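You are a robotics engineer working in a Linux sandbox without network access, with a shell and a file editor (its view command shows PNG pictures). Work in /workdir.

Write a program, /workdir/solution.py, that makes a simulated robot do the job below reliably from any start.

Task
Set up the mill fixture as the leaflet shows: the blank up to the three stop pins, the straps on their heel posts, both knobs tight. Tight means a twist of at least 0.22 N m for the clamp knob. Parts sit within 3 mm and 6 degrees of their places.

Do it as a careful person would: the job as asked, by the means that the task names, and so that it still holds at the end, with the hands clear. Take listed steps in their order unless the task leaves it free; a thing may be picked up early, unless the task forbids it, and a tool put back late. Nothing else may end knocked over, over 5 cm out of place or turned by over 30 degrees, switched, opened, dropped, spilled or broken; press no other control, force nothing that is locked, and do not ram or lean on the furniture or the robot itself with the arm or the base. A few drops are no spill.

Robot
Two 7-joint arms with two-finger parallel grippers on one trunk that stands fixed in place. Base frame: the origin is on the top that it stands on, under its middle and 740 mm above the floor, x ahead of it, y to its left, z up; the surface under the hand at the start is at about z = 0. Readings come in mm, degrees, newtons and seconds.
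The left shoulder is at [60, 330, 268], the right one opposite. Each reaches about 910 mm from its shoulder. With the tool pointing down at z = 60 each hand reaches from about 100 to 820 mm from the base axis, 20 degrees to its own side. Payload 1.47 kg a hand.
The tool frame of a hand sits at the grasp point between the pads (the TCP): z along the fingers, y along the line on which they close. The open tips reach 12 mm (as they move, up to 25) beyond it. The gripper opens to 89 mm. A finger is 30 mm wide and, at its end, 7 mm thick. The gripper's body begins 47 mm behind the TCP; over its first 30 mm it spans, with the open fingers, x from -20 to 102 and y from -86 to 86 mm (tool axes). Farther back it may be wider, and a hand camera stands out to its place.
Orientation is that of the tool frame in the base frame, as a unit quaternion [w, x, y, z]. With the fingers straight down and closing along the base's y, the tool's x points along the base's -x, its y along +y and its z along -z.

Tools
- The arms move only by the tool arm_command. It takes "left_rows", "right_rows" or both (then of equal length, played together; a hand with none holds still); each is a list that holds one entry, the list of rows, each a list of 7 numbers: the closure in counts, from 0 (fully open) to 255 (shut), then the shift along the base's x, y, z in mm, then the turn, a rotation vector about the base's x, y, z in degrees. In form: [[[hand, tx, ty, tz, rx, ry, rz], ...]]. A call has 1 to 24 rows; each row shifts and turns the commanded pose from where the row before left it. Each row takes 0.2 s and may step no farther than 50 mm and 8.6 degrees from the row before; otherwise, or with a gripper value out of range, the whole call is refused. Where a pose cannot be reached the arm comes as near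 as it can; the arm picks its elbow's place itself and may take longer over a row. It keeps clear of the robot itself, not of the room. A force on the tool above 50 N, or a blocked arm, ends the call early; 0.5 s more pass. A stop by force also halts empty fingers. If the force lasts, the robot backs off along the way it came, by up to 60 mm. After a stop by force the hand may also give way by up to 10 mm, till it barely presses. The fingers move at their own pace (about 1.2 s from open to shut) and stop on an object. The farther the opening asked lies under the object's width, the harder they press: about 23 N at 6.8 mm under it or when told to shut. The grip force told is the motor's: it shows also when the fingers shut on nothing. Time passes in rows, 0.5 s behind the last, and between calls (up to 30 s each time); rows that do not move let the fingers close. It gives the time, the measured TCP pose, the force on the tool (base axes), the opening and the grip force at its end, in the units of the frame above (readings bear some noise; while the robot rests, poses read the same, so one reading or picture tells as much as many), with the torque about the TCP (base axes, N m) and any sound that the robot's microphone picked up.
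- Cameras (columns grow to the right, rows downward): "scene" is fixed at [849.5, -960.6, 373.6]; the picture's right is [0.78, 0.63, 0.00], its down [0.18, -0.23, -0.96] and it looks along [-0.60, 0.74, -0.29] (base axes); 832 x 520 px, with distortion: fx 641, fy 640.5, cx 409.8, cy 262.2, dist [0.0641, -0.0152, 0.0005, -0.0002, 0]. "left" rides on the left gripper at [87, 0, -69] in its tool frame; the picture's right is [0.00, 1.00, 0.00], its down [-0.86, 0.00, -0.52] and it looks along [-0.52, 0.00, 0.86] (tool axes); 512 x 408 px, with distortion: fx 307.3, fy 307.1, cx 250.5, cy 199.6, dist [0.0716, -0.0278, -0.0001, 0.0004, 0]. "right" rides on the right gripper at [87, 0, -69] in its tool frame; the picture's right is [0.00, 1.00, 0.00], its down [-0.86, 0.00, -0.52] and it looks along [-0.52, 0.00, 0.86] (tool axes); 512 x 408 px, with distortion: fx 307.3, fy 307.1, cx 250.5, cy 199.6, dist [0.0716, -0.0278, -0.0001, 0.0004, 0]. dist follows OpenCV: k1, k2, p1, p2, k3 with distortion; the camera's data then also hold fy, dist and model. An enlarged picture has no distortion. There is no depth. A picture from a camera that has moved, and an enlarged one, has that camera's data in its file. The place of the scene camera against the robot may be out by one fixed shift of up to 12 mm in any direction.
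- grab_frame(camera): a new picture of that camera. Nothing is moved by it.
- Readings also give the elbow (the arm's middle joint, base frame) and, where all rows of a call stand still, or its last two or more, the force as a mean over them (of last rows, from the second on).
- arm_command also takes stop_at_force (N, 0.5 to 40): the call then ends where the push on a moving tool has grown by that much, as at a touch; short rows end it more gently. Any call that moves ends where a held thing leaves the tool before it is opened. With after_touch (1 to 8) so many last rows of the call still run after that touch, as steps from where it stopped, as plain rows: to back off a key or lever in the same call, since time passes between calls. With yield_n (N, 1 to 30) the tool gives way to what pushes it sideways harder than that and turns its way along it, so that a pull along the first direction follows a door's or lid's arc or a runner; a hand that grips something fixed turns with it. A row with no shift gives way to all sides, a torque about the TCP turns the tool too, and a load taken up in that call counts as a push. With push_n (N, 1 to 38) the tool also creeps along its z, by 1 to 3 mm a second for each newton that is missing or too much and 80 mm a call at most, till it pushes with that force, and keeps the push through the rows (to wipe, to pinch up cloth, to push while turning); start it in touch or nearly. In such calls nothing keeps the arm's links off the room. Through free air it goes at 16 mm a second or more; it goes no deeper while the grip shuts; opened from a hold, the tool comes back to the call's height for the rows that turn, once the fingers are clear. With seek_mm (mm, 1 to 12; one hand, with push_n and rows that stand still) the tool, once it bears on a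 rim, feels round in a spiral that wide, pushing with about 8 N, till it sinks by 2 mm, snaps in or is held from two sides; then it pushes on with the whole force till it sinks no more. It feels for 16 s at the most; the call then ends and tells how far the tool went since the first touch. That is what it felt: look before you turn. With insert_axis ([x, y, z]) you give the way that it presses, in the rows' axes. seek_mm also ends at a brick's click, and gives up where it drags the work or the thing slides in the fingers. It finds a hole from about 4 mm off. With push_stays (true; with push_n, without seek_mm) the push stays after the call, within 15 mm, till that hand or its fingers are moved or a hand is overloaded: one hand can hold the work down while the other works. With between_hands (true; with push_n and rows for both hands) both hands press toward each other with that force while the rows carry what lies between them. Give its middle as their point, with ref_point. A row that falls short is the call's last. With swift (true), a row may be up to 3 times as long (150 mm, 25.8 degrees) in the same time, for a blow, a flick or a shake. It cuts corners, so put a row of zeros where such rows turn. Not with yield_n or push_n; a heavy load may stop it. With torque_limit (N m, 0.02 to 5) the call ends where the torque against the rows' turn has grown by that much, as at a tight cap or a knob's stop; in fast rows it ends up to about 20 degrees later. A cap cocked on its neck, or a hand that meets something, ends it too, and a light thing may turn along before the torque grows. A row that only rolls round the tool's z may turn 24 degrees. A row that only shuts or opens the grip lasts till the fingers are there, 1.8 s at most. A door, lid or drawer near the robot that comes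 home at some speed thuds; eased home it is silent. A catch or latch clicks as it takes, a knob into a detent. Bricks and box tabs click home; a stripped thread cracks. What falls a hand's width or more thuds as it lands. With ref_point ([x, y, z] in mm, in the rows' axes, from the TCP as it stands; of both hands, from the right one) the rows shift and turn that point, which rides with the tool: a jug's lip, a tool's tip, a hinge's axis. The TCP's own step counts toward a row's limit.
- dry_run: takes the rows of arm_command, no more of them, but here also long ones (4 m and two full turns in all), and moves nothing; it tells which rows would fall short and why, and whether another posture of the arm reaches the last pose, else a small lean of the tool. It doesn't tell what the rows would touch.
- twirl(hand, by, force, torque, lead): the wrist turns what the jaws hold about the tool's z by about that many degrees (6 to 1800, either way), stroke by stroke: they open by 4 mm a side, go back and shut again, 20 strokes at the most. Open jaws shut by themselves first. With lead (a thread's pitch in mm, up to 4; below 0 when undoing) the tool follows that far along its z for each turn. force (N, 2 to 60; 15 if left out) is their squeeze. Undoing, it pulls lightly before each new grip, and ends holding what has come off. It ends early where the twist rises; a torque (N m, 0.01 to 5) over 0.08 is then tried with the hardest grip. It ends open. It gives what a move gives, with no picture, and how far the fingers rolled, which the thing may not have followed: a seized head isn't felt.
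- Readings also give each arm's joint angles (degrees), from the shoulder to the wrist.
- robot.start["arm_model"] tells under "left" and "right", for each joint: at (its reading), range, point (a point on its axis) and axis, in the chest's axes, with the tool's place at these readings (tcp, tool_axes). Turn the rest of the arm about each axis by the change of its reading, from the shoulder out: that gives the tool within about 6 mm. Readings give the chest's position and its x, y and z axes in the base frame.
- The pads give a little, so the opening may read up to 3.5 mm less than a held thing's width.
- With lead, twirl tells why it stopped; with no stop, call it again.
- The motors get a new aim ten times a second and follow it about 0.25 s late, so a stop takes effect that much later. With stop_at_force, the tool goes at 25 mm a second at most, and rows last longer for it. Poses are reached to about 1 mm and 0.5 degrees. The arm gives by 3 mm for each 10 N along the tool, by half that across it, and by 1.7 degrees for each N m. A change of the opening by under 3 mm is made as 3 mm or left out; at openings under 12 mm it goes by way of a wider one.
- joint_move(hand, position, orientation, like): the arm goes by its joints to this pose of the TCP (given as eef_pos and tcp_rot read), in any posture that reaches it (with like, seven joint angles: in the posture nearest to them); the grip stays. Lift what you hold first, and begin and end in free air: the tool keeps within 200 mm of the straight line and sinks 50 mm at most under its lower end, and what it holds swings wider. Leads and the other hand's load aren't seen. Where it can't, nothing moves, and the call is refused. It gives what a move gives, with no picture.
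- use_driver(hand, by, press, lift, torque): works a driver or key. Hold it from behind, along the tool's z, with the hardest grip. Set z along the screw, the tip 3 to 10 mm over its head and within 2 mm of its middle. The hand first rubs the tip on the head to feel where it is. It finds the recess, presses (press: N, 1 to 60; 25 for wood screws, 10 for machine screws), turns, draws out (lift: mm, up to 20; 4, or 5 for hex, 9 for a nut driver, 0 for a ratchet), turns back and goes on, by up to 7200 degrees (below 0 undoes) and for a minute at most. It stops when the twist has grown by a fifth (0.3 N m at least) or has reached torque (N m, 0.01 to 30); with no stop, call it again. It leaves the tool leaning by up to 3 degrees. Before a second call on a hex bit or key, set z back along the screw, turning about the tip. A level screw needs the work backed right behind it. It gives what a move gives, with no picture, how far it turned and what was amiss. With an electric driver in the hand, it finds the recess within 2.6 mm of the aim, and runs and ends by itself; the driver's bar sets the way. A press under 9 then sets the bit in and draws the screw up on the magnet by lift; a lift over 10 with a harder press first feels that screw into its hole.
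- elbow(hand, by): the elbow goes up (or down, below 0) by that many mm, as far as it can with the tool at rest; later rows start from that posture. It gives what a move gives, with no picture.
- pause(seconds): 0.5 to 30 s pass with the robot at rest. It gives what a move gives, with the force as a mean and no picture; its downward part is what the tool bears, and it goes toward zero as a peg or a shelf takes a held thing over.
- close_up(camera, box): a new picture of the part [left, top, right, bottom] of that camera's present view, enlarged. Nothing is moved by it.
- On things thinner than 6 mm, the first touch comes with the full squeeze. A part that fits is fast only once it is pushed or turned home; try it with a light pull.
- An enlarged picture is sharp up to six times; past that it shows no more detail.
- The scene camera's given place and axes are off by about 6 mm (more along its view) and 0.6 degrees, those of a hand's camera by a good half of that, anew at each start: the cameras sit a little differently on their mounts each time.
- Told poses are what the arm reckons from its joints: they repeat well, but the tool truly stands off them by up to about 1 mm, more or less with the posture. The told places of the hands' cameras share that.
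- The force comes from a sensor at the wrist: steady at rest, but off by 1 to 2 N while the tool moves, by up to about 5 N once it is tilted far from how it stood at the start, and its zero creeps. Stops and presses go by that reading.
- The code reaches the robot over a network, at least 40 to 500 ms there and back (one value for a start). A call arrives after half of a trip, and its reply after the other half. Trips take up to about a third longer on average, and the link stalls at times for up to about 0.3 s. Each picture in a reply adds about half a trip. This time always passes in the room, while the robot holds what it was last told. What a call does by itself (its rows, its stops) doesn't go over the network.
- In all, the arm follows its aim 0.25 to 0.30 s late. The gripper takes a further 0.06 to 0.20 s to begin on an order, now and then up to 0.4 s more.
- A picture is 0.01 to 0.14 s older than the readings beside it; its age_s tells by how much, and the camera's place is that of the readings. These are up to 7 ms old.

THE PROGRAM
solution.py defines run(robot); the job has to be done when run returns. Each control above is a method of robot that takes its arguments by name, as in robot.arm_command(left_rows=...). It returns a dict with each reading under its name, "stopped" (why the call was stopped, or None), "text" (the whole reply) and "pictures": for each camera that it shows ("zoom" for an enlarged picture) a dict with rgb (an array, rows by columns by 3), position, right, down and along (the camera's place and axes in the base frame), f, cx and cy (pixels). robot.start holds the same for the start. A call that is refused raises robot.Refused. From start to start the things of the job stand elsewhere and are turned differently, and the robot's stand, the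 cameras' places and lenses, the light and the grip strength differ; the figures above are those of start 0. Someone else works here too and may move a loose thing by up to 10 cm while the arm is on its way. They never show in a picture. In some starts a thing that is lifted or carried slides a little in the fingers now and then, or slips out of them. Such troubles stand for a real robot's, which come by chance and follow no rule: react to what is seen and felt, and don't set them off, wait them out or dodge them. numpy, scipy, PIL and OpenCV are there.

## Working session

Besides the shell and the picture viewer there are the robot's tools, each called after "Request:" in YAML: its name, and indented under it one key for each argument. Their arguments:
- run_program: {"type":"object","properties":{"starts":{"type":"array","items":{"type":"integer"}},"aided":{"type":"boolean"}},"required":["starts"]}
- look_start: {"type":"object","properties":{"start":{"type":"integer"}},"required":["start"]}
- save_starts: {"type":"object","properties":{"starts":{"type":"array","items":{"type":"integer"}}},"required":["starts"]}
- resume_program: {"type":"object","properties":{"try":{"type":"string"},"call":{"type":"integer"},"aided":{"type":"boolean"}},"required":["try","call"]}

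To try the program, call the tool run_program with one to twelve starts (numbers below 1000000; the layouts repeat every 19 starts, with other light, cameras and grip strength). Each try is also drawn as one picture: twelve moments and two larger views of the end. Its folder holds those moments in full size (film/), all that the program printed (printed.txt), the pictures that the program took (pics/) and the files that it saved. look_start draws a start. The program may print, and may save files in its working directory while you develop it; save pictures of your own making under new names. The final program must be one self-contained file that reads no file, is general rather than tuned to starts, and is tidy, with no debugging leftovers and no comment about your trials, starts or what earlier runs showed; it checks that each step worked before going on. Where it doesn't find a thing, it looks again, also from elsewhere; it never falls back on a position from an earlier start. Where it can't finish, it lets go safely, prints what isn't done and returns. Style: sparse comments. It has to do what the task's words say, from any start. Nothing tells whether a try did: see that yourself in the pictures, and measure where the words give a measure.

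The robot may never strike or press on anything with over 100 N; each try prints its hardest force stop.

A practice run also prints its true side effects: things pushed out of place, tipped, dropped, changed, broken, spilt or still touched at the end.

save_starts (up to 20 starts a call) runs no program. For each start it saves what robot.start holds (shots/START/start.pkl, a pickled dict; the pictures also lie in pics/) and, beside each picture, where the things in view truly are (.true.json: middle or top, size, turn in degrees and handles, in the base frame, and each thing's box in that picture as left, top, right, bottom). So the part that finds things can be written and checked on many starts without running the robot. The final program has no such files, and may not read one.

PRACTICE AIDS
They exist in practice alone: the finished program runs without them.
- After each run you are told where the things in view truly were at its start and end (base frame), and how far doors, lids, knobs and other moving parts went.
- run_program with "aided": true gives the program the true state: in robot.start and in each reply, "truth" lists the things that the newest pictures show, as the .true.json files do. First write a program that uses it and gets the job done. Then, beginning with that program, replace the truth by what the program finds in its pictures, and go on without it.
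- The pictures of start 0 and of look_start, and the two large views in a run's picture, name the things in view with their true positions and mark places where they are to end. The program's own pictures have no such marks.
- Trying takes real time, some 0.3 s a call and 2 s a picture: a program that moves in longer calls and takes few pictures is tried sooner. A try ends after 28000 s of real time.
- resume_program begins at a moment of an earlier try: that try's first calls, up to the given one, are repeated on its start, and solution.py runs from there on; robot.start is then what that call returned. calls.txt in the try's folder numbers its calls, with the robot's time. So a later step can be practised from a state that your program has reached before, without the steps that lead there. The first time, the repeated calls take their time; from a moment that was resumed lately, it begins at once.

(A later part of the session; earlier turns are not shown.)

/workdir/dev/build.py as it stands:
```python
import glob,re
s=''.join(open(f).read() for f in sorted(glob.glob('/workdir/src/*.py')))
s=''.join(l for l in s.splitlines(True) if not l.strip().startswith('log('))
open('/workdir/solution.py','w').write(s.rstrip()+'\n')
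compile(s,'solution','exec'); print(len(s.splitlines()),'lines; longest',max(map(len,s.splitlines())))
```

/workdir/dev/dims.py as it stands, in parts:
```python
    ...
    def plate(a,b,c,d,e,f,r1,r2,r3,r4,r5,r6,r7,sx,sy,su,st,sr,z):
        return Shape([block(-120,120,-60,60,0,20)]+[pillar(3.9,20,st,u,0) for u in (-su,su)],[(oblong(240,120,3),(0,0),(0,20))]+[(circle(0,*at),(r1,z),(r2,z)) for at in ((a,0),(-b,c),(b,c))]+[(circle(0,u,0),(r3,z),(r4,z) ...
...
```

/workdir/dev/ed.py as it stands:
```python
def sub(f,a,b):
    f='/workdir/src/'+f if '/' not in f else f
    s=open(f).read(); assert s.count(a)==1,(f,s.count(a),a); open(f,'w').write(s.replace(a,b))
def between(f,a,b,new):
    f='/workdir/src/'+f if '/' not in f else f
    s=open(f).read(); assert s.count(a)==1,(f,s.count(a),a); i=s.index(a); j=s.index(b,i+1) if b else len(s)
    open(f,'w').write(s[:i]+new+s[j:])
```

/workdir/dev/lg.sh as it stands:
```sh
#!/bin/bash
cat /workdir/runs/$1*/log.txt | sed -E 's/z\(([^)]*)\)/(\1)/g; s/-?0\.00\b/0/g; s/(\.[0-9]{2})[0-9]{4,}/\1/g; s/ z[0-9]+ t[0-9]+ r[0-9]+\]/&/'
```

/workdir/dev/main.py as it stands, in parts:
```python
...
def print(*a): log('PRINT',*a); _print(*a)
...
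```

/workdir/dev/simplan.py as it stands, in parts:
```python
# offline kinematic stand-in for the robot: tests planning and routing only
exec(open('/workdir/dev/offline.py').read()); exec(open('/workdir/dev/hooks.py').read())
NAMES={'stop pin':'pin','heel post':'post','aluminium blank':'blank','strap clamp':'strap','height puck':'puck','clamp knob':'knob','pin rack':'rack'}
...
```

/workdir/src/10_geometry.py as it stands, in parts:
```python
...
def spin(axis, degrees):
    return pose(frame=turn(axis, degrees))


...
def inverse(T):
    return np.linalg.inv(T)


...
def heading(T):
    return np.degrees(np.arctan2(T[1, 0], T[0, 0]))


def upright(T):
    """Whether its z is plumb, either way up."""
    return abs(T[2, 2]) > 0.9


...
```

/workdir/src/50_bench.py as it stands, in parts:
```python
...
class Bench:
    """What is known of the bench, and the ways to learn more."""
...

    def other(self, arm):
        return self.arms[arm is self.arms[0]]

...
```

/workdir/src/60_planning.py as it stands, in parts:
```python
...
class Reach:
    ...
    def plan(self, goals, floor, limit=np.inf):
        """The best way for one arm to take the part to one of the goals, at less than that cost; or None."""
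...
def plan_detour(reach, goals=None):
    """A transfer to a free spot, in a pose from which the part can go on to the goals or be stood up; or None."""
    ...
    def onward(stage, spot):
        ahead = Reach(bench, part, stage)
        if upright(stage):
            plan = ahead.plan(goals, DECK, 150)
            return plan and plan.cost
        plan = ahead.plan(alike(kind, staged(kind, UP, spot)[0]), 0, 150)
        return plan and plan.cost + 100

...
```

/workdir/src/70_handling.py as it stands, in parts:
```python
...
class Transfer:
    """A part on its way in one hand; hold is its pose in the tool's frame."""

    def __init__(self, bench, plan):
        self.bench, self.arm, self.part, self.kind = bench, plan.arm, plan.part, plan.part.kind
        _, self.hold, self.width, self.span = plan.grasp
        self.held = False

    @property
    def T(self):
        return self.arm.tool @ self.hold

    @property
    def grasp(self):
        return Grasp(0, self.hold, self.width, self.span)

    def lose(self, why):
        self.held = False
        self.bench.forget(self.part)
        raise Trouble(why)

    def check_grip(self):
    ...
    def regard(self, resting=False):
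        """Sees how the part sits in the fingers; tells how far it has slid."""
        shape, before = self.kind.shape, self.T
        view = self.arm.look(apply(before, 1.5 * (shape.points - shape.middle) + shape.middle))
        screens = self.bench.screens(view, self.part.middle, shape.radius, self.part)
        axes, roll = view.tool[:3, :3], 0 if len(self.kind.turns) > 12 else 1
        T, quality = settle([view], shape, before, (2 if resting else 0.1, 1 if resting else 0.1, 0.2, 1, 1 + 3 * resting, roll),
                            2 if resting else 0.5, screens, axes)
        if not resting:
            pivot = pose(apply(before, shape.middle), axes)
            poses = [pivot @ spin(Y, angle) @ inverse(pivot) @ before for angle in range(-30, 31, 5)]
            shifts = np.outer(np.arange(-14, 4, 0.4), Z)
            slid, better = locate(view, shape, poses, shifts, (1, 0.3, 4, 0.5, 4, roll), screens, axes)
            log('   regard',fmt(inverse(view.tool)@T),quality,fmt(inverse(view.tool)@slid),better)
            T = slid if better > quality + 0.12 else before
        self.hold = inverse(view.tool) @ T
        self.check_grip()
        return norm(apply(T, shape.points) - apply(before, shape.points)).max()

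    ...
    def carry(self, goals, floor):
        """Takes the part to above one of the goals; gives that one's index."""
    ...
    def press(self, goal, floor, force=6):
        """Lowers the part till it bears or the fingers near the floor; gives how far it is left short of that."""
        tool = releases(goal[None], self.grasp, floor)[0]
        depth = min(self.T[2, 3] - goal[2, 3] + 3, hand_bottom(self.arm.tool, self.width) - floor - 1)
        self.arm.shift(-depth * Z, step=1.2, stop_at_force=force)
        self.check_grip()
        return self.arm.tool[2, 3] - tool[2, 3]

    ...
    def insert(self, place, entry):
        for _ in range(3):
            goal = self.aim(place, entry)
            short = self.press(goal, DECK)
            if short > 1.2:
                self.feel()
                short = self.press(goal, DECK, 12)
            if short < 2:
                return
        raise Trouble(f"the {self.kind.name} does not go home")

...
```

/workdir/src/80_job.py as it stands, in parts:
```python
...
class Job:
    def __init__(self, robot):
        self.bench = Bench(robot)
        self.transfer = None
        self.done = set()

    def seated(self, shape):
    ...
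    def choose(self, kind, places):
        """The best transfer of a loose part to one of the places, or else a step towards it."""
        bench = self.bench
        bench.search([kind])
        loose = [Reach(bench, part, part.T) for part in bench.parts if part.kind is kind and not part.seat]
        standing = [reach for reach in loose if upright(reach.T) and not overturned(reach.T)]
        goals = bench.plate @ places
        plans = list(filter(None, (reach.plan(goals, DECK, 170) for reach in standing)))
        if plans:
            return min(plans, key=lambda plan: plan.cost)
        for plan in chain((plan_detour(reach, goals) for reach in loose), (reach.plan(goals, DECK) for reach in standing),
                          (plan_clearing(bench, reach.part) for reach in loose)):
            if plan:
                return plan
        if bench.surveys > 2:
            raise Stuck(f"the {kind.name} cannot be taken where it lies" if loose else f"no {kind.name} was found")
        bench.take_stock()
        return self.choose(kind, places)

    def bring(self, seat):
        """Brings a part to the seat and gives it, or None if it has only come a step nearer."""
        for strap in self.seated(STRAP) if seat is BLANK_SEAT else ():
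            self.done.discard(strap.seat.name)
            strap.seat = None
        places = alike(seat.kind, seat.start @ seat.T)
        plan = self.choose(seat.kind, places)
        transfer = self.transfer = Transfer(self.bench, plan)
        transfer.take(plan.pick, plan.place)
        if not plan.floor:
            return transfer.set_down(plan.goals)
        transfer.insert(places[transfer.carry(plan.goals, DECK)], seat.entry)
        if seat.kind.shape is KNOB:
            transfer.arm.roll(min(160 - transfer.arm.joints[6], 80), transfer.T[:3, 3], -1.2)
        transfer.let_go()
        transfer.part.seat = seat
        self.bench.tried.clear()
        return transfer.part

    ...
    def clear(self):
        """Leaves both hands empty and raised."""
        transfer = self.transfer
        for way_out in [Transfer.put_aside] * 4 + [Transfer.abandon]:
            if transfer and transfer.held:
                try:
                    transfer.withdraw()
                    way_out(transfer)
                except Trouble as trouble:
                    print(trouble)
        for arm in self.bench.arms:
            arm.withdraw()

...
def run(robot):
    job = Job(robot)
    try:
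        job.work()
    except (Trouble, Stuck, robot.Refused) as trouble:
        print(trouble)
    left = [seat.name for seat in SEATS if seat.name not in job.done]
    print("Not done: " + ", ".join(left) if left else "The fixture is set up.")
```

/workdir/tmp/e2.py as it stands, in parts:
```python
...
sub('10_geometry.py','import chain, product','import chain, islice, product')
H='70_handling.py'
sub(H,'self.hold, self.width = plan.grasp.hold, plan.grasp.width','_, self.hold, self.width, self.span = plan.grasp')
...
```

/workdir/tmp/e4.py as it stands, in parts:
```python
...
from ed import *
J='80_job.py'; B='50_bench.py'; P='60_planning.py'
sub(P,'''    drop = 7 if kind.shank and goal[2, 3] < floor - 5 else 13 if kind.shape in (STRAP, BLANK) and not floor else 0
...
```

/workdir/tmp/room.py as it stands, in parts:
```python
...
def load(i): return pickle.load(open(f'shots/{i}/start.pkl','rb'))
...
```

```bash
cd /workdir; cat > tmp/e5.py <<'E'
import sys; sys.path.insert(0,'/workdir/dev')
from ed import *
sub('50_bench.py','''    def other(self, arm):
''','''    @property
    def deck(self):
        return self.plate[2, 3] + DECK

    def other(self, arm):
''')
sub('60_planning.py','ahead.plan(goals, DECK, 150)','ahead.plan(goals, bench.deck, 150)')
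sub('70_handling.py','short = self.press(goal, DECK)\n','short = self.press(goal, self.bench.deck)\n')
sub('70_handling.py','self.press(goal, DECK, 12)','self.press(goal, self.bench.deck, 12)')
sub('80_job.py','reach.plan(goals, DECK, 170)','reach.plan(goals, bench.deck, 170)')
sub('80_job.py','''        for plan in chain((plan_detour(reach, goals) for reach in loose), (reach.plan(goals, DECK) for reach in standing),
''','''        for plan in chain((plan_detour(reach, goals) for reach in loose),
                          (reach.plan(goals, bench.deck) for reach in standing),
''')
sub('80_job.py','transfer.carry(plan.goals, DECK)','transfer.carry(plan.goals, plan.floor)')
sub('70_handling.py','''            T = slid if better > quality + 0.12 else before
''','''            T = slid if better > quality + 0.12 else before
        if len(self.kind.turns) > 12:
            T = T @ spin(Z, -heading(inverse(before) @ T))
''')
E
python3 tmp/e5.py; grep -n "len(kind.turns)\|len(self.kind.turns)" src/*
```

```text
src/35_finding.py:33:    return 3, 3, 0, 0, 0, 0 if len(kind.turns) > 12 and upright(T) else 4
src/60_planning.py:146:    yaws = [0] if upright(frame) and len(kind.turns) > 4 else range(0, 360, 45)
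src/70_handling.py:67:        axes, roll = view.tool[:3, :3], 0 if len(self.kind.turns) > 12 else 1
src/70_handling.py:77:        if len(self.kind.turns) > 12:
src/80_job.py:61:        free = (2, 2, 0, 0, 0, 2) if shape is BLANK else (0.4, 0.4, 2, 1, 1, 2 * (len(kind.turns) < 12))
```

```bash
cd /workdir; cat > tmp/e6.py <<'E'
import sys; sys.path.insert(0,'/workdir/dev')
from ed import *
sub('35_finding.py','0 if len(kind.turns) > 12 and upright(T) else 4','0 if kind.turns is ANY and upright(T) else 4')
sub('70_handling.py','0 if len(self.kind.turns) > 12 else 1','0 if self.kind.turns is ANY else 1')
sub('70_handling.py','if len(self.kind.turns) > 12:','if self.kind.turns is ANY:')
sub('80_job.py','2 * (len(kind.turns) < 12))','2 * (kind.turns is not ANY))')
E
python3 tmp/e6.py; python3 dev/build.py; cd tmp; timeout 200 python3 ../dev/simplan.py "[3]" "[0]"; cd ..
echo "QUICK=True; SEED=300; DROPS={57:['post','puck'],58:['pin','knob'],61:['pin','post','knob'],62:['pin','post','knob'],65:['pin','strap','knob'],66:['blank','post','puck'],38:['strap','knob'],40:['blank','pin']}; exec(open('/workdir/dev/main.py').read())" > solution.py
```

```text
1753 lines; longest 136
3 0 t48 swing 1458 (22, 'joint', 7) pin:aside281; pin:aside130
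```

Request:
run_program:
  starts: [61,62,65,66,38,40]

```text
start 61: the program ran to its end; ended at 1385 s after 706 calls; force stops 0; side effects: none; picture: runs/028_start61/film.png
truly, at the start (base frame, mm): stop pin middle [808.0, 432.0, 16.0], turned 8.0 degrees; stop pin middle [635.0, 247.0, 16.0], turned 8.0 degrees; stop pin middle [452.0, 110.0, 16.0], turned 0.0 degrees; heel post middle [336.0, 78.0, 23.0], turned -21.0 degrees; heel post middle [510.0, 146.0, 23.0], turned 44.0 degrees; aluminium blank middle [466.0, 571.0, 13.0], turned -81.0 degrees; strap clamp middle [243.0, 53.0, 5.0], turned -135.0 degrees; strap clamp middle [83.0, 92.0, 5.0], turned -10.0 degrees; height puck middle [296.0, 270.0, 19.0], turned -165.0 degrees; clamp knob middle [306.0, 10.0, 12.0], turned -94.0 degrees; clamp knob middle [194.0, 119.0, 12.0], turned 132.0 degrees; fixture leaflet middle [512.0, -36.0, 133.0], turned -133.0 degrees; pin rack middle [635.0, 369.0, 11.0], turned -135.0 degrees
truly, at the end (base frame, mm): stop pin middle [451.0, 217.0, 23.0], turned -112.0 degrees; stop pin middle [420.0, 186.0, 23.0], turned 22.0 degrees; stop pin middle [449.0, 254.0, 23.0], turned 135.0 degrees; heel post middle [352.0, 156.0, 30.0], turned -152.0 degrees; heel post middle [480.0, 285.0, 30.0], turned 166.0 degrees; aluminium blank middle [417.0, 221.0, 33.0], turned -135.0 degrees; strap clamp middle [462.0, 268.0, 50.0], turned 45.0 degrees; strap clamp middle [369.0, 175.0, 50.0], turned -135.0 degrees; height puck middle [361.0, 225.0, 23.0], turned -105.0 degrees; clamp knob middle [460.0, 267.0, 66.0], turned 136.0 degrees; clamp knob middle [370.0, 176.0, 66.0], turned 135.0 degrees; fixture leaflet middle [512.0, -36.0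, 133.0], turned -133.0 degrees; pin rack middle [635.0, 369.0, 11.0], turned -135.0 degrees
stop pin 1: the pin is not in the fingers
blank: the blank is no longer there
heel post 1: the post is not in the fingers
knob 1: the knob is not in the fingers
The fixture is set up.

start 62: the program ran to its end; ended at 1481 s after 676 calls; force stops 0; side effects: none; picture: runs/028_start62/film.png
truly, at the start (base frame, mm): stop pin middle [241.0, -67.0, 16.0], turned 172.0 degrees; stop pin middle [421.0, -4.0, 16.0], turned 160.0 degrees; heel post middle [537.0, -103.0, 23.0], turned -53.0 degrees; heel post middle [311.0, 88.0, 23.0], turned -161.0 degrees; aluminium blank middle [359.0, -359.0, 13.0], turned 85.0 degrees; strap clamp middle [643.0, -289.0, 5.0], turned -119.0 degrees; strap clamp middle [606.0, -201.0, 5.0], turned -28.0 degrees; height puck middle [462.0, -72.0, 19.0], turned -30.0 degrees; clamp knob middle [412.0, -100.0, 12.0], turned 115.0 degrees; clamp knob middle [508.0, -519.0, 12.0], turned 40.0 degrees; fixture leaflet middle [625.0, -4.0, 133.0], turned -46.0 degrees; pin rack middle [267.0, -1.0, 11.0], turned -45.0 degrees
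truly, at the end (base frame, mm): stop pin middle [382.0, -187.0, 23.0], turned -178.0 degrees; stop pin middle [420.0, -185.0, 23.0], turned 157.0 degrees; stop pin middle [451.0, -217.0, 23.0], turned 61.0 degrees; heel post middle [352.0, -156.0, 30.0], turned -158.0 degrees; heel post middle [480.0, -285.0, 30.0], turned -157.0 degrees; aluminium blank middle [416.0, -220.0, 33.0], turned 135.0 degrees; strap clamp middle [370.0, -174.0, 50.0], turned 135.0 degrees; strap clamp middle [463.0, -267.0, 50.0], turned -45.0 degrees; height puck middle [412.0, -275.0, 23.0], turned -165.0 degrees; clamp knob middle [461.0, -265.0, 66.0], turned 85.0 degrees; clamp knob middle [371.0, -174.0, 66.0], turned 81.0 degrees; pin rack middle [267.0, -1.0, 11.0], turned -45.0 degrees; fixture leaflet middle [625.0, -4.0, 133.0], turned -46.0 degrees; reel of wire middle [232.0, 472.0, 22.0], turned -35.0 degrees
stop pin 1: the pin is not in the fingers
heel post 1: the post is not in the fingers
knob 1: the knob is not in the fingers
The fixture is set up.

start 65: the program ran to its end; ended at 1554 s after 702 calls; force stops 0; side effects: none; picture: runs/028_start65/film.png
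truly, at the start (base frame, mm): stop pin middle [636.0, 221.0, 16.0], turned 155.0 degrees; stop pin middle [453.0, 66.0, 16.0], turned -95.0 degrees; stop pin middle [392.0, 337.0, 16.0], turned 157.0 degrees; heel post middle [709.0, 552.0, 23.0], turned -12.0 degrees; heel post middle [710.0, 336.0, 23.0], turned 62.0 degrees; aluminium blank middle [554.0, 429.0, 13.0], turned 173.0 degrees; strap clamp middle [151.0, -104.0, 5.0], turned -12.0 degrees; strap clamp middle [349.0, 16.0, 5.0], turned -58.0 degrees; height puck middle [475.0, 537.0, 19.0], turned 137.0 degrees; clamp knob middle [190.0, 269.0, 12.0], turned -7.0 degrees; clamp knob middle [244.0, 114.0, 12.0], turned -134.0 degrees; fixture leaflet middle [568.0, -30.0, 133.0], turned -135.0 degrees; pin rack middle [635.0, 369.0, 11.0], turned -135.0 degrees
truly, at the end (base frame, mm): stop pin middle [420.0, 185.0, 23.0], turned -22.0 degrees; stop pin middle [451.0, 217.0, 23.0], turned 67.0 degrees; heel post middle [352.0, 156.0, 30.0], turned -163.0 degrees; heel post middle [480.0, 285.0, 30.0], turned 107.0 degrees; aluminium blank middle [417.0, 221.0, 33.0], turned -136.0 degrees; strap clamp middle [369.0, 173.0, 50.0], turned -135.0 degrees; strap clamp middle [462.0, 268.0, 50.0], turned 45.0 degrees; height puck middle [361.0, 225.0, 23.0], turned -118.0 degrees; clamp knob middle [371.0, 174.0, 66.0], turned -82.0 degrees; clamp knob middle [460.0, 267.0, 66.0], turned 137.0 degrees; fixture leaflet middle [568.0, -30.0, 133.0], turned -135.0 degrees; pin rack middle [635.0, 369.0, 11.0], turned -135.0 degrees; spares carton middle [232.0, -486.0, 30.0], turned -137.0 degrees
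stop pin 1: the pin is not in the fingers
blank: the blank is no longer there
strap 1: the strap is not in the fingers
knob 1: the knob is not in the fingers
The fixture is set up.

start 66: the program ran to its end; ended at 1579 s after 716 calls; force stops 0; side effects: none; picture: runs/028_start66/film.png
truly, at the start (base frame, mm): stop pin middle [477.0, 442.0, 16.0], turned -174.0 degrees; stop pin middle [684.0, 296.0, 16.0], turned -120.0 degrees; stop pin middle [495.0, 358.0, 16.0], turned 68.0 degrees; heel post middle [317.0, 361.0, 23.0], turned 125.0 degrees; heel post middle [454.0, 110.0, 23.0], turned -87.0 degrees; aluminium blank middle [416.0, 39.0, 13.0], turned 12.0 degrees; strap clamp middle [276.0, 251.0, 5.0], turned 173.0 degrees; strap clamp middle [131.0, 29.0, 5.0], turned 104.0 degrees; height puck middle [367.0, 387.0, 19.0], turned -73.0 degrees; clamp knob middle [190.0, -80.0, 12.0], turned 114.0 degrees; clamp knob middle [54.0, -108.0, 12.0], turned 21.0 degrees; fixture leaflet middle [591.0, -47.0, 133.0], turned -129.0 degrees; pin rack middle [564.0, 298.0, 11.0], turned -135.0 degrees
truly, at the end (base frame, mm): stop pin middle [379.0, 184.0, 23.0], turned 38.0 degrees; stop pin middle [380.0, 146.0, 23.0], turned 152.0 degrees; stop pin middle [349.0, 115.0, 23.0], turned 68.0 degrees; heel post middle [409.0, 214.0, 30.0], turned 170.0 degrees; heel post middle [281.0, 86.0, 30.0], turned -52.0 degrees; aluminium blank middle [346.0, 150.0, 33.0], turned -135.0 degrees; strap clamp middle [299.0, 104.0, 50.0], turned -135.0 degrees; strap clamp middle [392.0, 197.0, 50.0], turned 45.0 degrees; height puck middle [290.0, 154.0, 23.0], turned 99.0 degrees; clamp knob middle [299.0, 106.0, 66.0], turned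 131.0 degrees; clamp knob middle [389.0, 195.0, 66.0], turned -152.0 degrees; pin rack middle [564.0, 298.0, 11.0], turned -135.0 degrees; fixture leaflet middle [591.0, -47.0, 133.0], turned -129.0 degrees
blank: the blank is not in the fingers
heel post 1: the post is not in the fingers
strap 1: the strap is not in the fingers
height puck: the puck is not in the fingers
The fixture is set up.

start 38: the program ran to its end; ended at 1507 s after 771 calls; force stops 0; side effects: none; picture: runs/028_start38/film.png
truly, at the start (base frame, mm): stop pin middle [117.0, -92.0, 16.0], turned -146.0 degrees; stop pin middle [71.0, -158.0, 16.0], turned 77.0 degrees; stop pin middle [189.0, -94.0, 16.0], turned -154.0 degrees; heel post middle [400.0, -114.0, 23.0], turned -160.0 degrees; heel post middle [205.0, -159.0, 23.0], turned -27.0 degrees; aluminium blank middle [236.0, -390.0, 13.0], turned 51.0 degrees; strap clamp middle [381.0, -454.0, 5.0], turned 87.0 degrees; strap clamp middle [568.0, -464.0, 5.0], turned -36.0 degrees; height puck middle [26.0, -126.0, 19.0], turned -139.0 degrees; clamp knob middle [507.0, -516.0, 12.0], turned -124.0 degrees; clamp knob middle [638.0, -334.0, 12.0], turned 65.0 degrees; fixture leaflet middle [627.0, -99.0, 133.0], turned -43.0 degrees; pin rack middle [267.0, -72.0, 11.0], turned -45.0 degrees
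truly, at the end (base frame, mm): stop pin middle [420.0, -256.0, 23.0], turned -90.0 degrees; stop pin middle [451.0, -287.0, 23.0], turned 162.0 degrees; stop pin middle [382.0, -258.0, 23.0], turned -123.0 degrees; heel post middle [352.0, -227.0, 30.0], turned 36.0 degrees; heel post middle [480.0, -355.0, 30.0], turned -119.0 degrees; aluminium blank middle [416.0, -290.0, 33.0], turned 135.0 degrees; strap clamp middle [370.0, -245.0, 50.0], turned 135.0 degrees; strap clamp middle [462.0, -337.0, 50.0], turned -44.0 degrees; height puck middle [412.0, -347.0, 23.0], turned -94.0 degrees; clamp knob middle [372.0, -246.0, 66.0], turned 13.0 degrees; clamp knob middle [461.0, -335.0, 66.0], turned 84.0 degrees; fixture leaflet middle [627.0, -99.0, 133.0], turned -43.0 degrees; pin rack middle [267.0, -72.0, 11.0], turned -45.0 degrees
blank: the hand found no way to the blank
blank: the blank is no longer there
heel post 1: the post is not in the fingers
strap 1: the strap is not in the fingers
knob 1: the knob is not in the fingers
The fixture is set up.

start 40: the program ran to its end; ended at 1640 s after 817 calls; force stops 0; side effects: none; picture: runs/028_start40/film.png
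truly, at the start (base frame, mm): stop pin middle [597.0, 465.0, 16.0], turned 173.0 degrees; stop pin middle [493.0, 562.0, 16.0], turned 123.0 degrees; stop pin middle [537.0, 323.0, 25.0], turned -103.0 degrees; heel post middle [251.0, 359.0, 23.0], turned -6.0 degrees; heel post middle [369.0, 54.0, 23.0], turned 128.0 degrees; aluminium blank middle [708.0, 358.0, 13.0], turned 16.0 degrees; strap clamp middle [472.0, 130.0, 5.0], turned -26.0 degrees; strap clamp middle [78.0, 64.0, 5.0], turned -147.0 degrees; height puck middle [583.0, 544.0, 19.0], turned -126.0 degrees; clamp knob middle [167.0, 5.0, 12.0], turned 22.0 degrees; clamp knob middle [242.0, -19.0, 12.0], turned 171.0 degrees; fixture leaflet middle [605.0, 36.0, 133.0], turned -134.0 degrees
truly, at the end (base frame, mm): stop pin middle [349.0, 186.0, 23.0], turned 112.0 degrees; stop pin middle [379.0, 254.0, 23.0], turned -45.0 degrees; stop pin middle [380.0, 217.0, 23.0], turned 158.0 degrees; heel post middle [281.0, 156.0, 30.0], turned -36.0 degrees; heel post middle [409.0, 285.0, 30.0], turned -157.0 degrees; aluminium blank middle [346.0, 221.0, 33.0], turned 45.0 degrees; strap clamp middle [391.0, 267.0, 50.0], turned 45.0 degrees; strap clamp middle [298.0, 175.0, 50.0], turned -135.0 degrees; height puck middle [290.0, 225.0, 23.0], turned 135.0 degrees; clamp knob middle [392.0, 266.0, 66.0], turned -8.0 degrees; clamp knob middle [299.0, 176.0, 66.0], turned 137.0 degrees; fixture leaflet middle [605.0, 36.0, 133.0], turned -134.0 degrees; pin rack middle [567.0, 352.0, 11.0], turned -137.0 degrees
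stop pin 1: the pin is not in the fingers
blank: the blank is not in the fingers
height puck: the puck is not in the fingers
The fixture is set up.
```

```bash
cd /workdir; dev/lg.sh 028_start38 | awk '/search \(blank\)/,/fill blank -> True/' | cut -c1-230 | head -50; dev/lg.sh 028_start40 | grep -E "rack" | head -3;  dev/lg.sh 023_start40 2>/dev/null | head -3; python3 -c "
import pickle,glob
for f in glob.glob('runs/*_start40/bench.pkl')+glob.glob('runs/*_start2/bench.pkl'):
    for n,T in pickle.load(open(f,'rb'))[3]:
        if n=='rack': print(f,T[:3,3])"
```

```text
[192 z68 t312 r332] search (blank) -> None
[199 z69 t325 r344]    locate 0.83
[199 z69 t325 r344] refit blank<235.8 -390.3 -0.0 y51.5 (0 0 1.00)> moved 0.3 True
[201 z70 t329 r348]    locate 0.79
[201 z70 t329 r348] refit blank<235.5 -390.6 -0.0 y51.5 (0 0 1.00)> moved 0.4 True
[211 z71 t344 r360] take st8<234.8 -391.4 29.4 y-128.4 (-0.16 -0.20 -0.97)> st21<410.6 -304.1 49.6 y-44.8 (0.18 -0.18 -0.97)> -> None
[216 z72 t350 r368]    regard <-8.5 -0.5 29.8 y179.8 (0.22 -0.02 -0.98)> 0.55 <-9.6 -0.3 33.2 y179.8 (0.20 0 -0.98)> 0.84
[219 z73 t352 r371]    regard <-9.7 -0.3 33.3 y179.9 (0.20 0 -0.98)> 0.86 <-9.9 -0.3 33.4 y179.9 (0.20 0 -0.98)> 0.85
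[221 z74 t357 r376]    regard <-9.4 -0.2 33.0 y179.8 (0.20 0 -0.98)> 0.88 <-9.2 -0.1 32.9 y179.8 (0.19 -0.01 -0.98)> 0.89
[222 z75 t357 r377]    plate False <-0.3 0.5 -0.6 y-0.0 (0 0 1.00)> 0.85
[227 z75 t364 r383] press <409.5 -302.4 19.7 y135.2 (0 0 1.00)> 19.65 -> 0.80
[236 z76 t378 r393]    plate False <-0.4 -1.2 -0.2 y-0.6 (0 0 1.00)> 0.58
[237 z76 t380 r394]   stopped arm_command stopped in row 1 (right hand): touch
[242 z77 t390 r402]    plate False <-0.5 0.8 0.1 y-0.0 (0 0 1.00)> 0.73
[243 z77 t392 r403]   stopped arm_command stopped in row 1 (right hand): touch
[243 z77 t392 r403] fill blank TROUBLE the hand found no way to the blank
[243 z77 t392 r403] PRINT blank: the hand found no way to the blank
[244 z77 t393 r404] search (blank) -> None
[250 z78 t404 r414]    locate 0.34
[250 z78 t404 r414] refit blank<408.8 -302.3 20.3 y134.4 (0 0 1.00)> moved 0.0 False
[250 z78 t404 r414] take st19<410.0 -303.4 49.7 y-45.6 (0.18 -0.18 -0.97)> st20<409.6 -303.2 48.9 y-45.5 (0.19 -0.18 -0.97)> TROUBLE the blank is no longer there
[250 z78 t404 r414] fill blank TROUBLE the blank is no longer there
[250 z78 t404 r414] PRINT blank: the blank is no longer there
[255 z80 t409 r422] identify View blank [ 409.1 -316.5   12.5] 35.74 -> (<415.5 -330.8 19.5 y134.9 (0 0 1.00)>, 0.92)
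[255 z80 t409 r422] search (blank) -> None
[259 z81 t423 r440]    locate 0.78
[259 z81 t423 r440] refit blank<414.9 -331.0 19.5 y-45.1 (0 0 1.00)> moved 0.6 True
[261 z82 t427 r443]    locate 0.67
[261 z82 t427 r443] refit blank<415.3 -331.3 19.5 y-45.0 (0 0 1.00)> moved 0.5 True
[271 z83 t441 r455] take st25<416.7 -332.0 48.9 y134.9 (0.18 -0.18 -0.97)> st41<409.6 -303.1 48.9 y134.6 (0.18 -0.18 -0.97)> -> None
[274 z84 t443 r458]    regard <9.8 -0.3 28.8 y179.9 (-0.25 0.01 -0.97)> 0.61 <9.2 -0.3 28.9 y179.9 (-0.26 0.01 -0.97)> 0.76
[276 z85 t448 r463]    regard <9.2 -0.7 29.0 y179.8 (-0.26 0.03 -0.97)> 0.70 <8.9 -0.3 29.5 y-179.9 (-0.25 0.01 -0.97)> 0.77
[277 z86 t448 r464]    plate False <-0.7 0.0 -0.1 y0.4 (0 0 1.00)> 0.63
[282 z86 t455 r470] press <408.1 -301.5 19.4 y-45.0 (0 0 1.00)> 19.41 -> 0.02
[290 z87 t471 r480]    plate False <1.0 -0.6 0.2 y-0.4 (0 0 1.00)> 0.89
[292 z87 t478 r486]   stopped arm_command stopped in row 17 (right hand): touch
[293 z87 t479 r487] pushed <4.6 19.4 44.1 y-0.1 (0 0 -1.00)> [ 0.5 -5.3  0.1]
[294 z87 t482 r492] drawn <-7.8 19.8 44.7 y-0.1 (0 0 -1.00)> [ 2.5 -6.   0.9]
[296 z88 t484 r494]    plate False <0.1 -0.2 -0.1 y-0.1 (0 0 1.00)> 0.80
[296 z88 t484 r494] offset blank <-1.0 0.4 0.0 y-0.3 (0 0 1.00)> 0.91
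[296 z88 t484 r494] fill blank -> True
[69 z23 t114 r97] identify View rack [521.8 294.3  11. ] 70.70 -> (<485.6 286.2 0.0 y30.1 (0 0 1.00)>, 0.18)
[70 z24 t114 r98] identify View rack [249.5 369.5  11. ] 70.70 -> (<274.2 323.4 0.0 y135.1 (0 0 1.00)>, 0.17)
[87 z39 t137 r139] identify View rack [518.6 307.2  11. ] 70.70 -> (<568.6 353.0 -0.0 y43.6 (0 0 1.00)>, 0.79)
runs/028_start40/bench.pkl [ 5.68595359e+02  3.53015164e+02 -1.77635684e-15]
runs/009_start2/bench.pkl [567.75807457 351.89895611   0.        ]
```

```bash
cd /workdir; for s in 61 62 65 66 38 40; do echo == $s; dev/lg.sh 028_start$s | grep -E "left the tool|REFUSED|posture|out of reach|fall short|above 50|sound|seek|twist" | cut -c1-200 | grep -v "twirl" | head -12; done
```

```text
== 61
[363 z73 t639 r639]   posture left [ 14.  -3.  14. 116.   1.  68. -40.] like [ 29.  -3.  -0. 115.   0.  68. -39.] from [1, 12, -1, 78, 0, 90, 0] other [30, -50, 0, 132, 0, 98, 0]
[583 z108 t1063 r1042]   posture left [-70.   2.   7. 106.   1.  72.  -2.] like [-58.   2.  -5. 106.   1.  72.  -2.] from [-98, 7, -10, 92, 2, 81, -2] other [31, 12, -1, 78, 0, 90, 0]
== 62
[113 z27 t233 r255]   posture right [ -42.    2.   11.  142. -139.  -63.    1.] like [ -30.    2.   -2.  142. -139.  -63.    0.] from [-57, 4, 4, 126, -104, -24, 0] other [32, 12, -3, 78, 1, 90, 0]
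[142 z31 t285 r303]   posture right [ 42.  -1. -19. 124.  -2.  80.  -1.] like [ 21.  -1.   2. 124.  -2.  80.  -1.] from [68, -5, 3, 139, -3, 76, -2] other [32, 12, -3, 78, 1, 90, 0]
[143 z31 t287 r304]   posture right [ 22.   2. -35. 112.  -1.  82.  -1.] like [  2.   2. -14. 112.  -2.  82.  -1.] from [42, -1, -19, 124, -2, 80, -1] other [32, 12, -3, 78, 1, 90, 0]
[148 z31 t298 r312]   posture left [ 64.  -0.  14. 132.   0.  48.   2.] like [ 78.  -0.  -0. 132.   0.  48.   3.] from [53, 6, 1, 105, 0, 69, 2] other [-117, 12, -3, 78, 1, 90, -1]
[327 z66 t645 r661]   posture right [ 27.  -2. -22. 134.  -0.  49.  51.] like [  6.  -2.  -0. 133.   1.  49.  50.] from [54, 10, 3, 119, -1, 52, -3] other [0, -50, 0, 132, 0, 98, 0]
[427 z91 t813 r841]   posture right [ 16.  -2.  17. 136.   1.  46. -10.] like [ 33.  -2.   0. 135.  -0.  46. -10.] from [-15, 12, -7, 101, -9, 93, 160] other [0, -50, 0, 132, 0, 98, 0]
[525 z99 t1078 r1083]   posture right [-16.   0. -14. 124.   1.  56. -98.] like [-35.   0.   4. 124.   0.  56. -98.] from [4, -3, 5, 139, 0, 45, -131] other [0, -50, 0, 132, 0, 98, 0]
== 65
[299 z66 t585 r563]   posture left [ 61.   3.  17. 131.  -1.  46.  68.] like [ 79.   3.  -1. 131.   0.  46.  67.] from [30, -17, 0, 152, 1, 45, -106] other [29, 12, 2, 78, 0, 90, 0]
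[575 z112 t1184 r1121] REFUSED joint_move it found no way there; nothing moved [228.  21. 148.] [ 64.  11.  -1. 117.  -2.  86.   1.] from [[88, 8, 2, 131, -44, 104, 129], [-145, -50, -3, 132, -2, 98, 
== 66
[332 z67 t615 r586]   stopped arm_command stopped in row 4 (right hand): the held thing left the tool
[346 z70 t642 r610]   posture right [ 41.   0.  14. 112.  -0.  68. -12.] like [ 54.   0.   1. 112.  -0.  67. -12.] from [29, 12, 1, 78, 0, 90, 0] other [-87, -30, -2, 148, -2, 62, 1]
[422 z86 t761 r743]   posture left [  8.   2.  20. 123.  -1.  55.   6.] like [ 29.   2.  -1. 122.   0.  55.   5.] from [-16, 5, -1, 111, 0, 64, 4] other [0, -50, 0, 132, 0, 98, 0]
[423 z86 t763 r744]   posture left [ 19.   1.  31. 128.  -1.  51.   7.] like [ 40.   1.  10. 128.  -0.  51.   6.] from [8, 2, 20, 123, -1, 55, 6] other [0, -50, 0, 132, 0, 98, 0]
[424 z86 t765 r745]   posture left [ 25.   1.  37. 131.  -1.  49.   7.] like [ 46.   0.  16. 131.  -1.  49.   7.] from [19, 1, 31, 128, -1, 51, 7] other [0, -50, 0, 132, 0, 98, 0]
[568 z102 t1146 r1097]   text arm_command left_gripper_width: 49.5 | left hand out of reach, approached as far as the arm can: row 13 (row 13: the arm would meet the robot's body; short by 0.0 mm and 
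== 38
[300 z88 t499 r511]   posture right [-49.   1. -22. 113.   0.  66.  26.] like [-72.   1.   1. 113.   0.  66.  27.] from [-31, -5, 0, 130, 0, 54, 40] other [32, 12, -2, 78, 0, 90, 0]
[318 z91 t526 r533]   stopped arm_command stopped in row 5 (left hand): the held thing left the tool
[615 z147 t1105 r1108]   posture right [  -7.   -1.    9.  130.    6.   71. -122.] like [   7.   -1.   -5.  130.    6.   71. -122.] from [-24, 4, -7, 132, 19, 86, -163] other [30, 12, 0, 78, 0, 90, 0]
[753 z161 t1482 r1464] REFUSED joint_move it found no way there; nothing moved [ 554. -386.  312.] [  4. -20.  -5. 139. -56.  29. 160.] from [[33, 12, -4, 78, 1, 90, 0], [8, -33, -12, 142, -102, -5, 1
== 40
[365 z107 t681 r763]   posture right [ 62.   3.  12. 131.  -1.  46.  74.] like [ 74.   3.  -1. 131.   0.  46.  74.] from [51, 7, 1, 104, 0, 68, 37] other [-117, 12, -4, 78, 1, 90, 0]
[403 z115 t754 r835]   posture left [-18.  -1.  18. 122.   1.  58.   8.] like [  2.  -0.  -1. 122.   0.  58.   9.] from [-40, 4, 0, 108, 0, 69, 6] other [61, -50, 0, 132, 0, 98, 1]
[748 z164 t1506 r1528]   stopped arm_command stopped in row 5 (left hand): the held thing left the tool
[773 z169 t1563 r1583]   posture left [ 28.  -1.  22. 133. -16. 104.  34.] like [ 51.  -1.  -1. 133. -16. 104.  34.] from [17, -1, 10, 115, -17, 103, 56] other [30, 12, 0, 78, 0, 90, 0]
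```

```bash
cd /workdir; cat > tmp/e7.py <<'E'
import sys; sys.path.insert(0,'/workdir/dev')
from ed import *
sub('80_job.py','''        self.bench = Bench(robot)
        self.transfer = None
''','''        self.bench = Bench(robot)
        self.mishaps = Trouble, robot.Refused
        self.transfer = None
''')
sub('80_job.py','''                    way_out(transfer)
                except Trouble as trouble:''','''                    way_out(transfer)
                except self.mishaps as trouble:''')
sub('80_job.py','''            except Trouble as trouble:
                print(f"{seat.name}''','''            except self.mishaps as trouble:
                print(f"{seat.name}''')
sub('80_job.py','except (Trouble, Stuck, robot.Refused) as trouble','except (Stuck, *job.mishaps) as trouble')
E
python3 tmp/e7.py; python3 dev/build.py; echo "exec(open('/workdir/dev/main.py').read())" > solution.py
```

```text
1754 lines; longest 136
```

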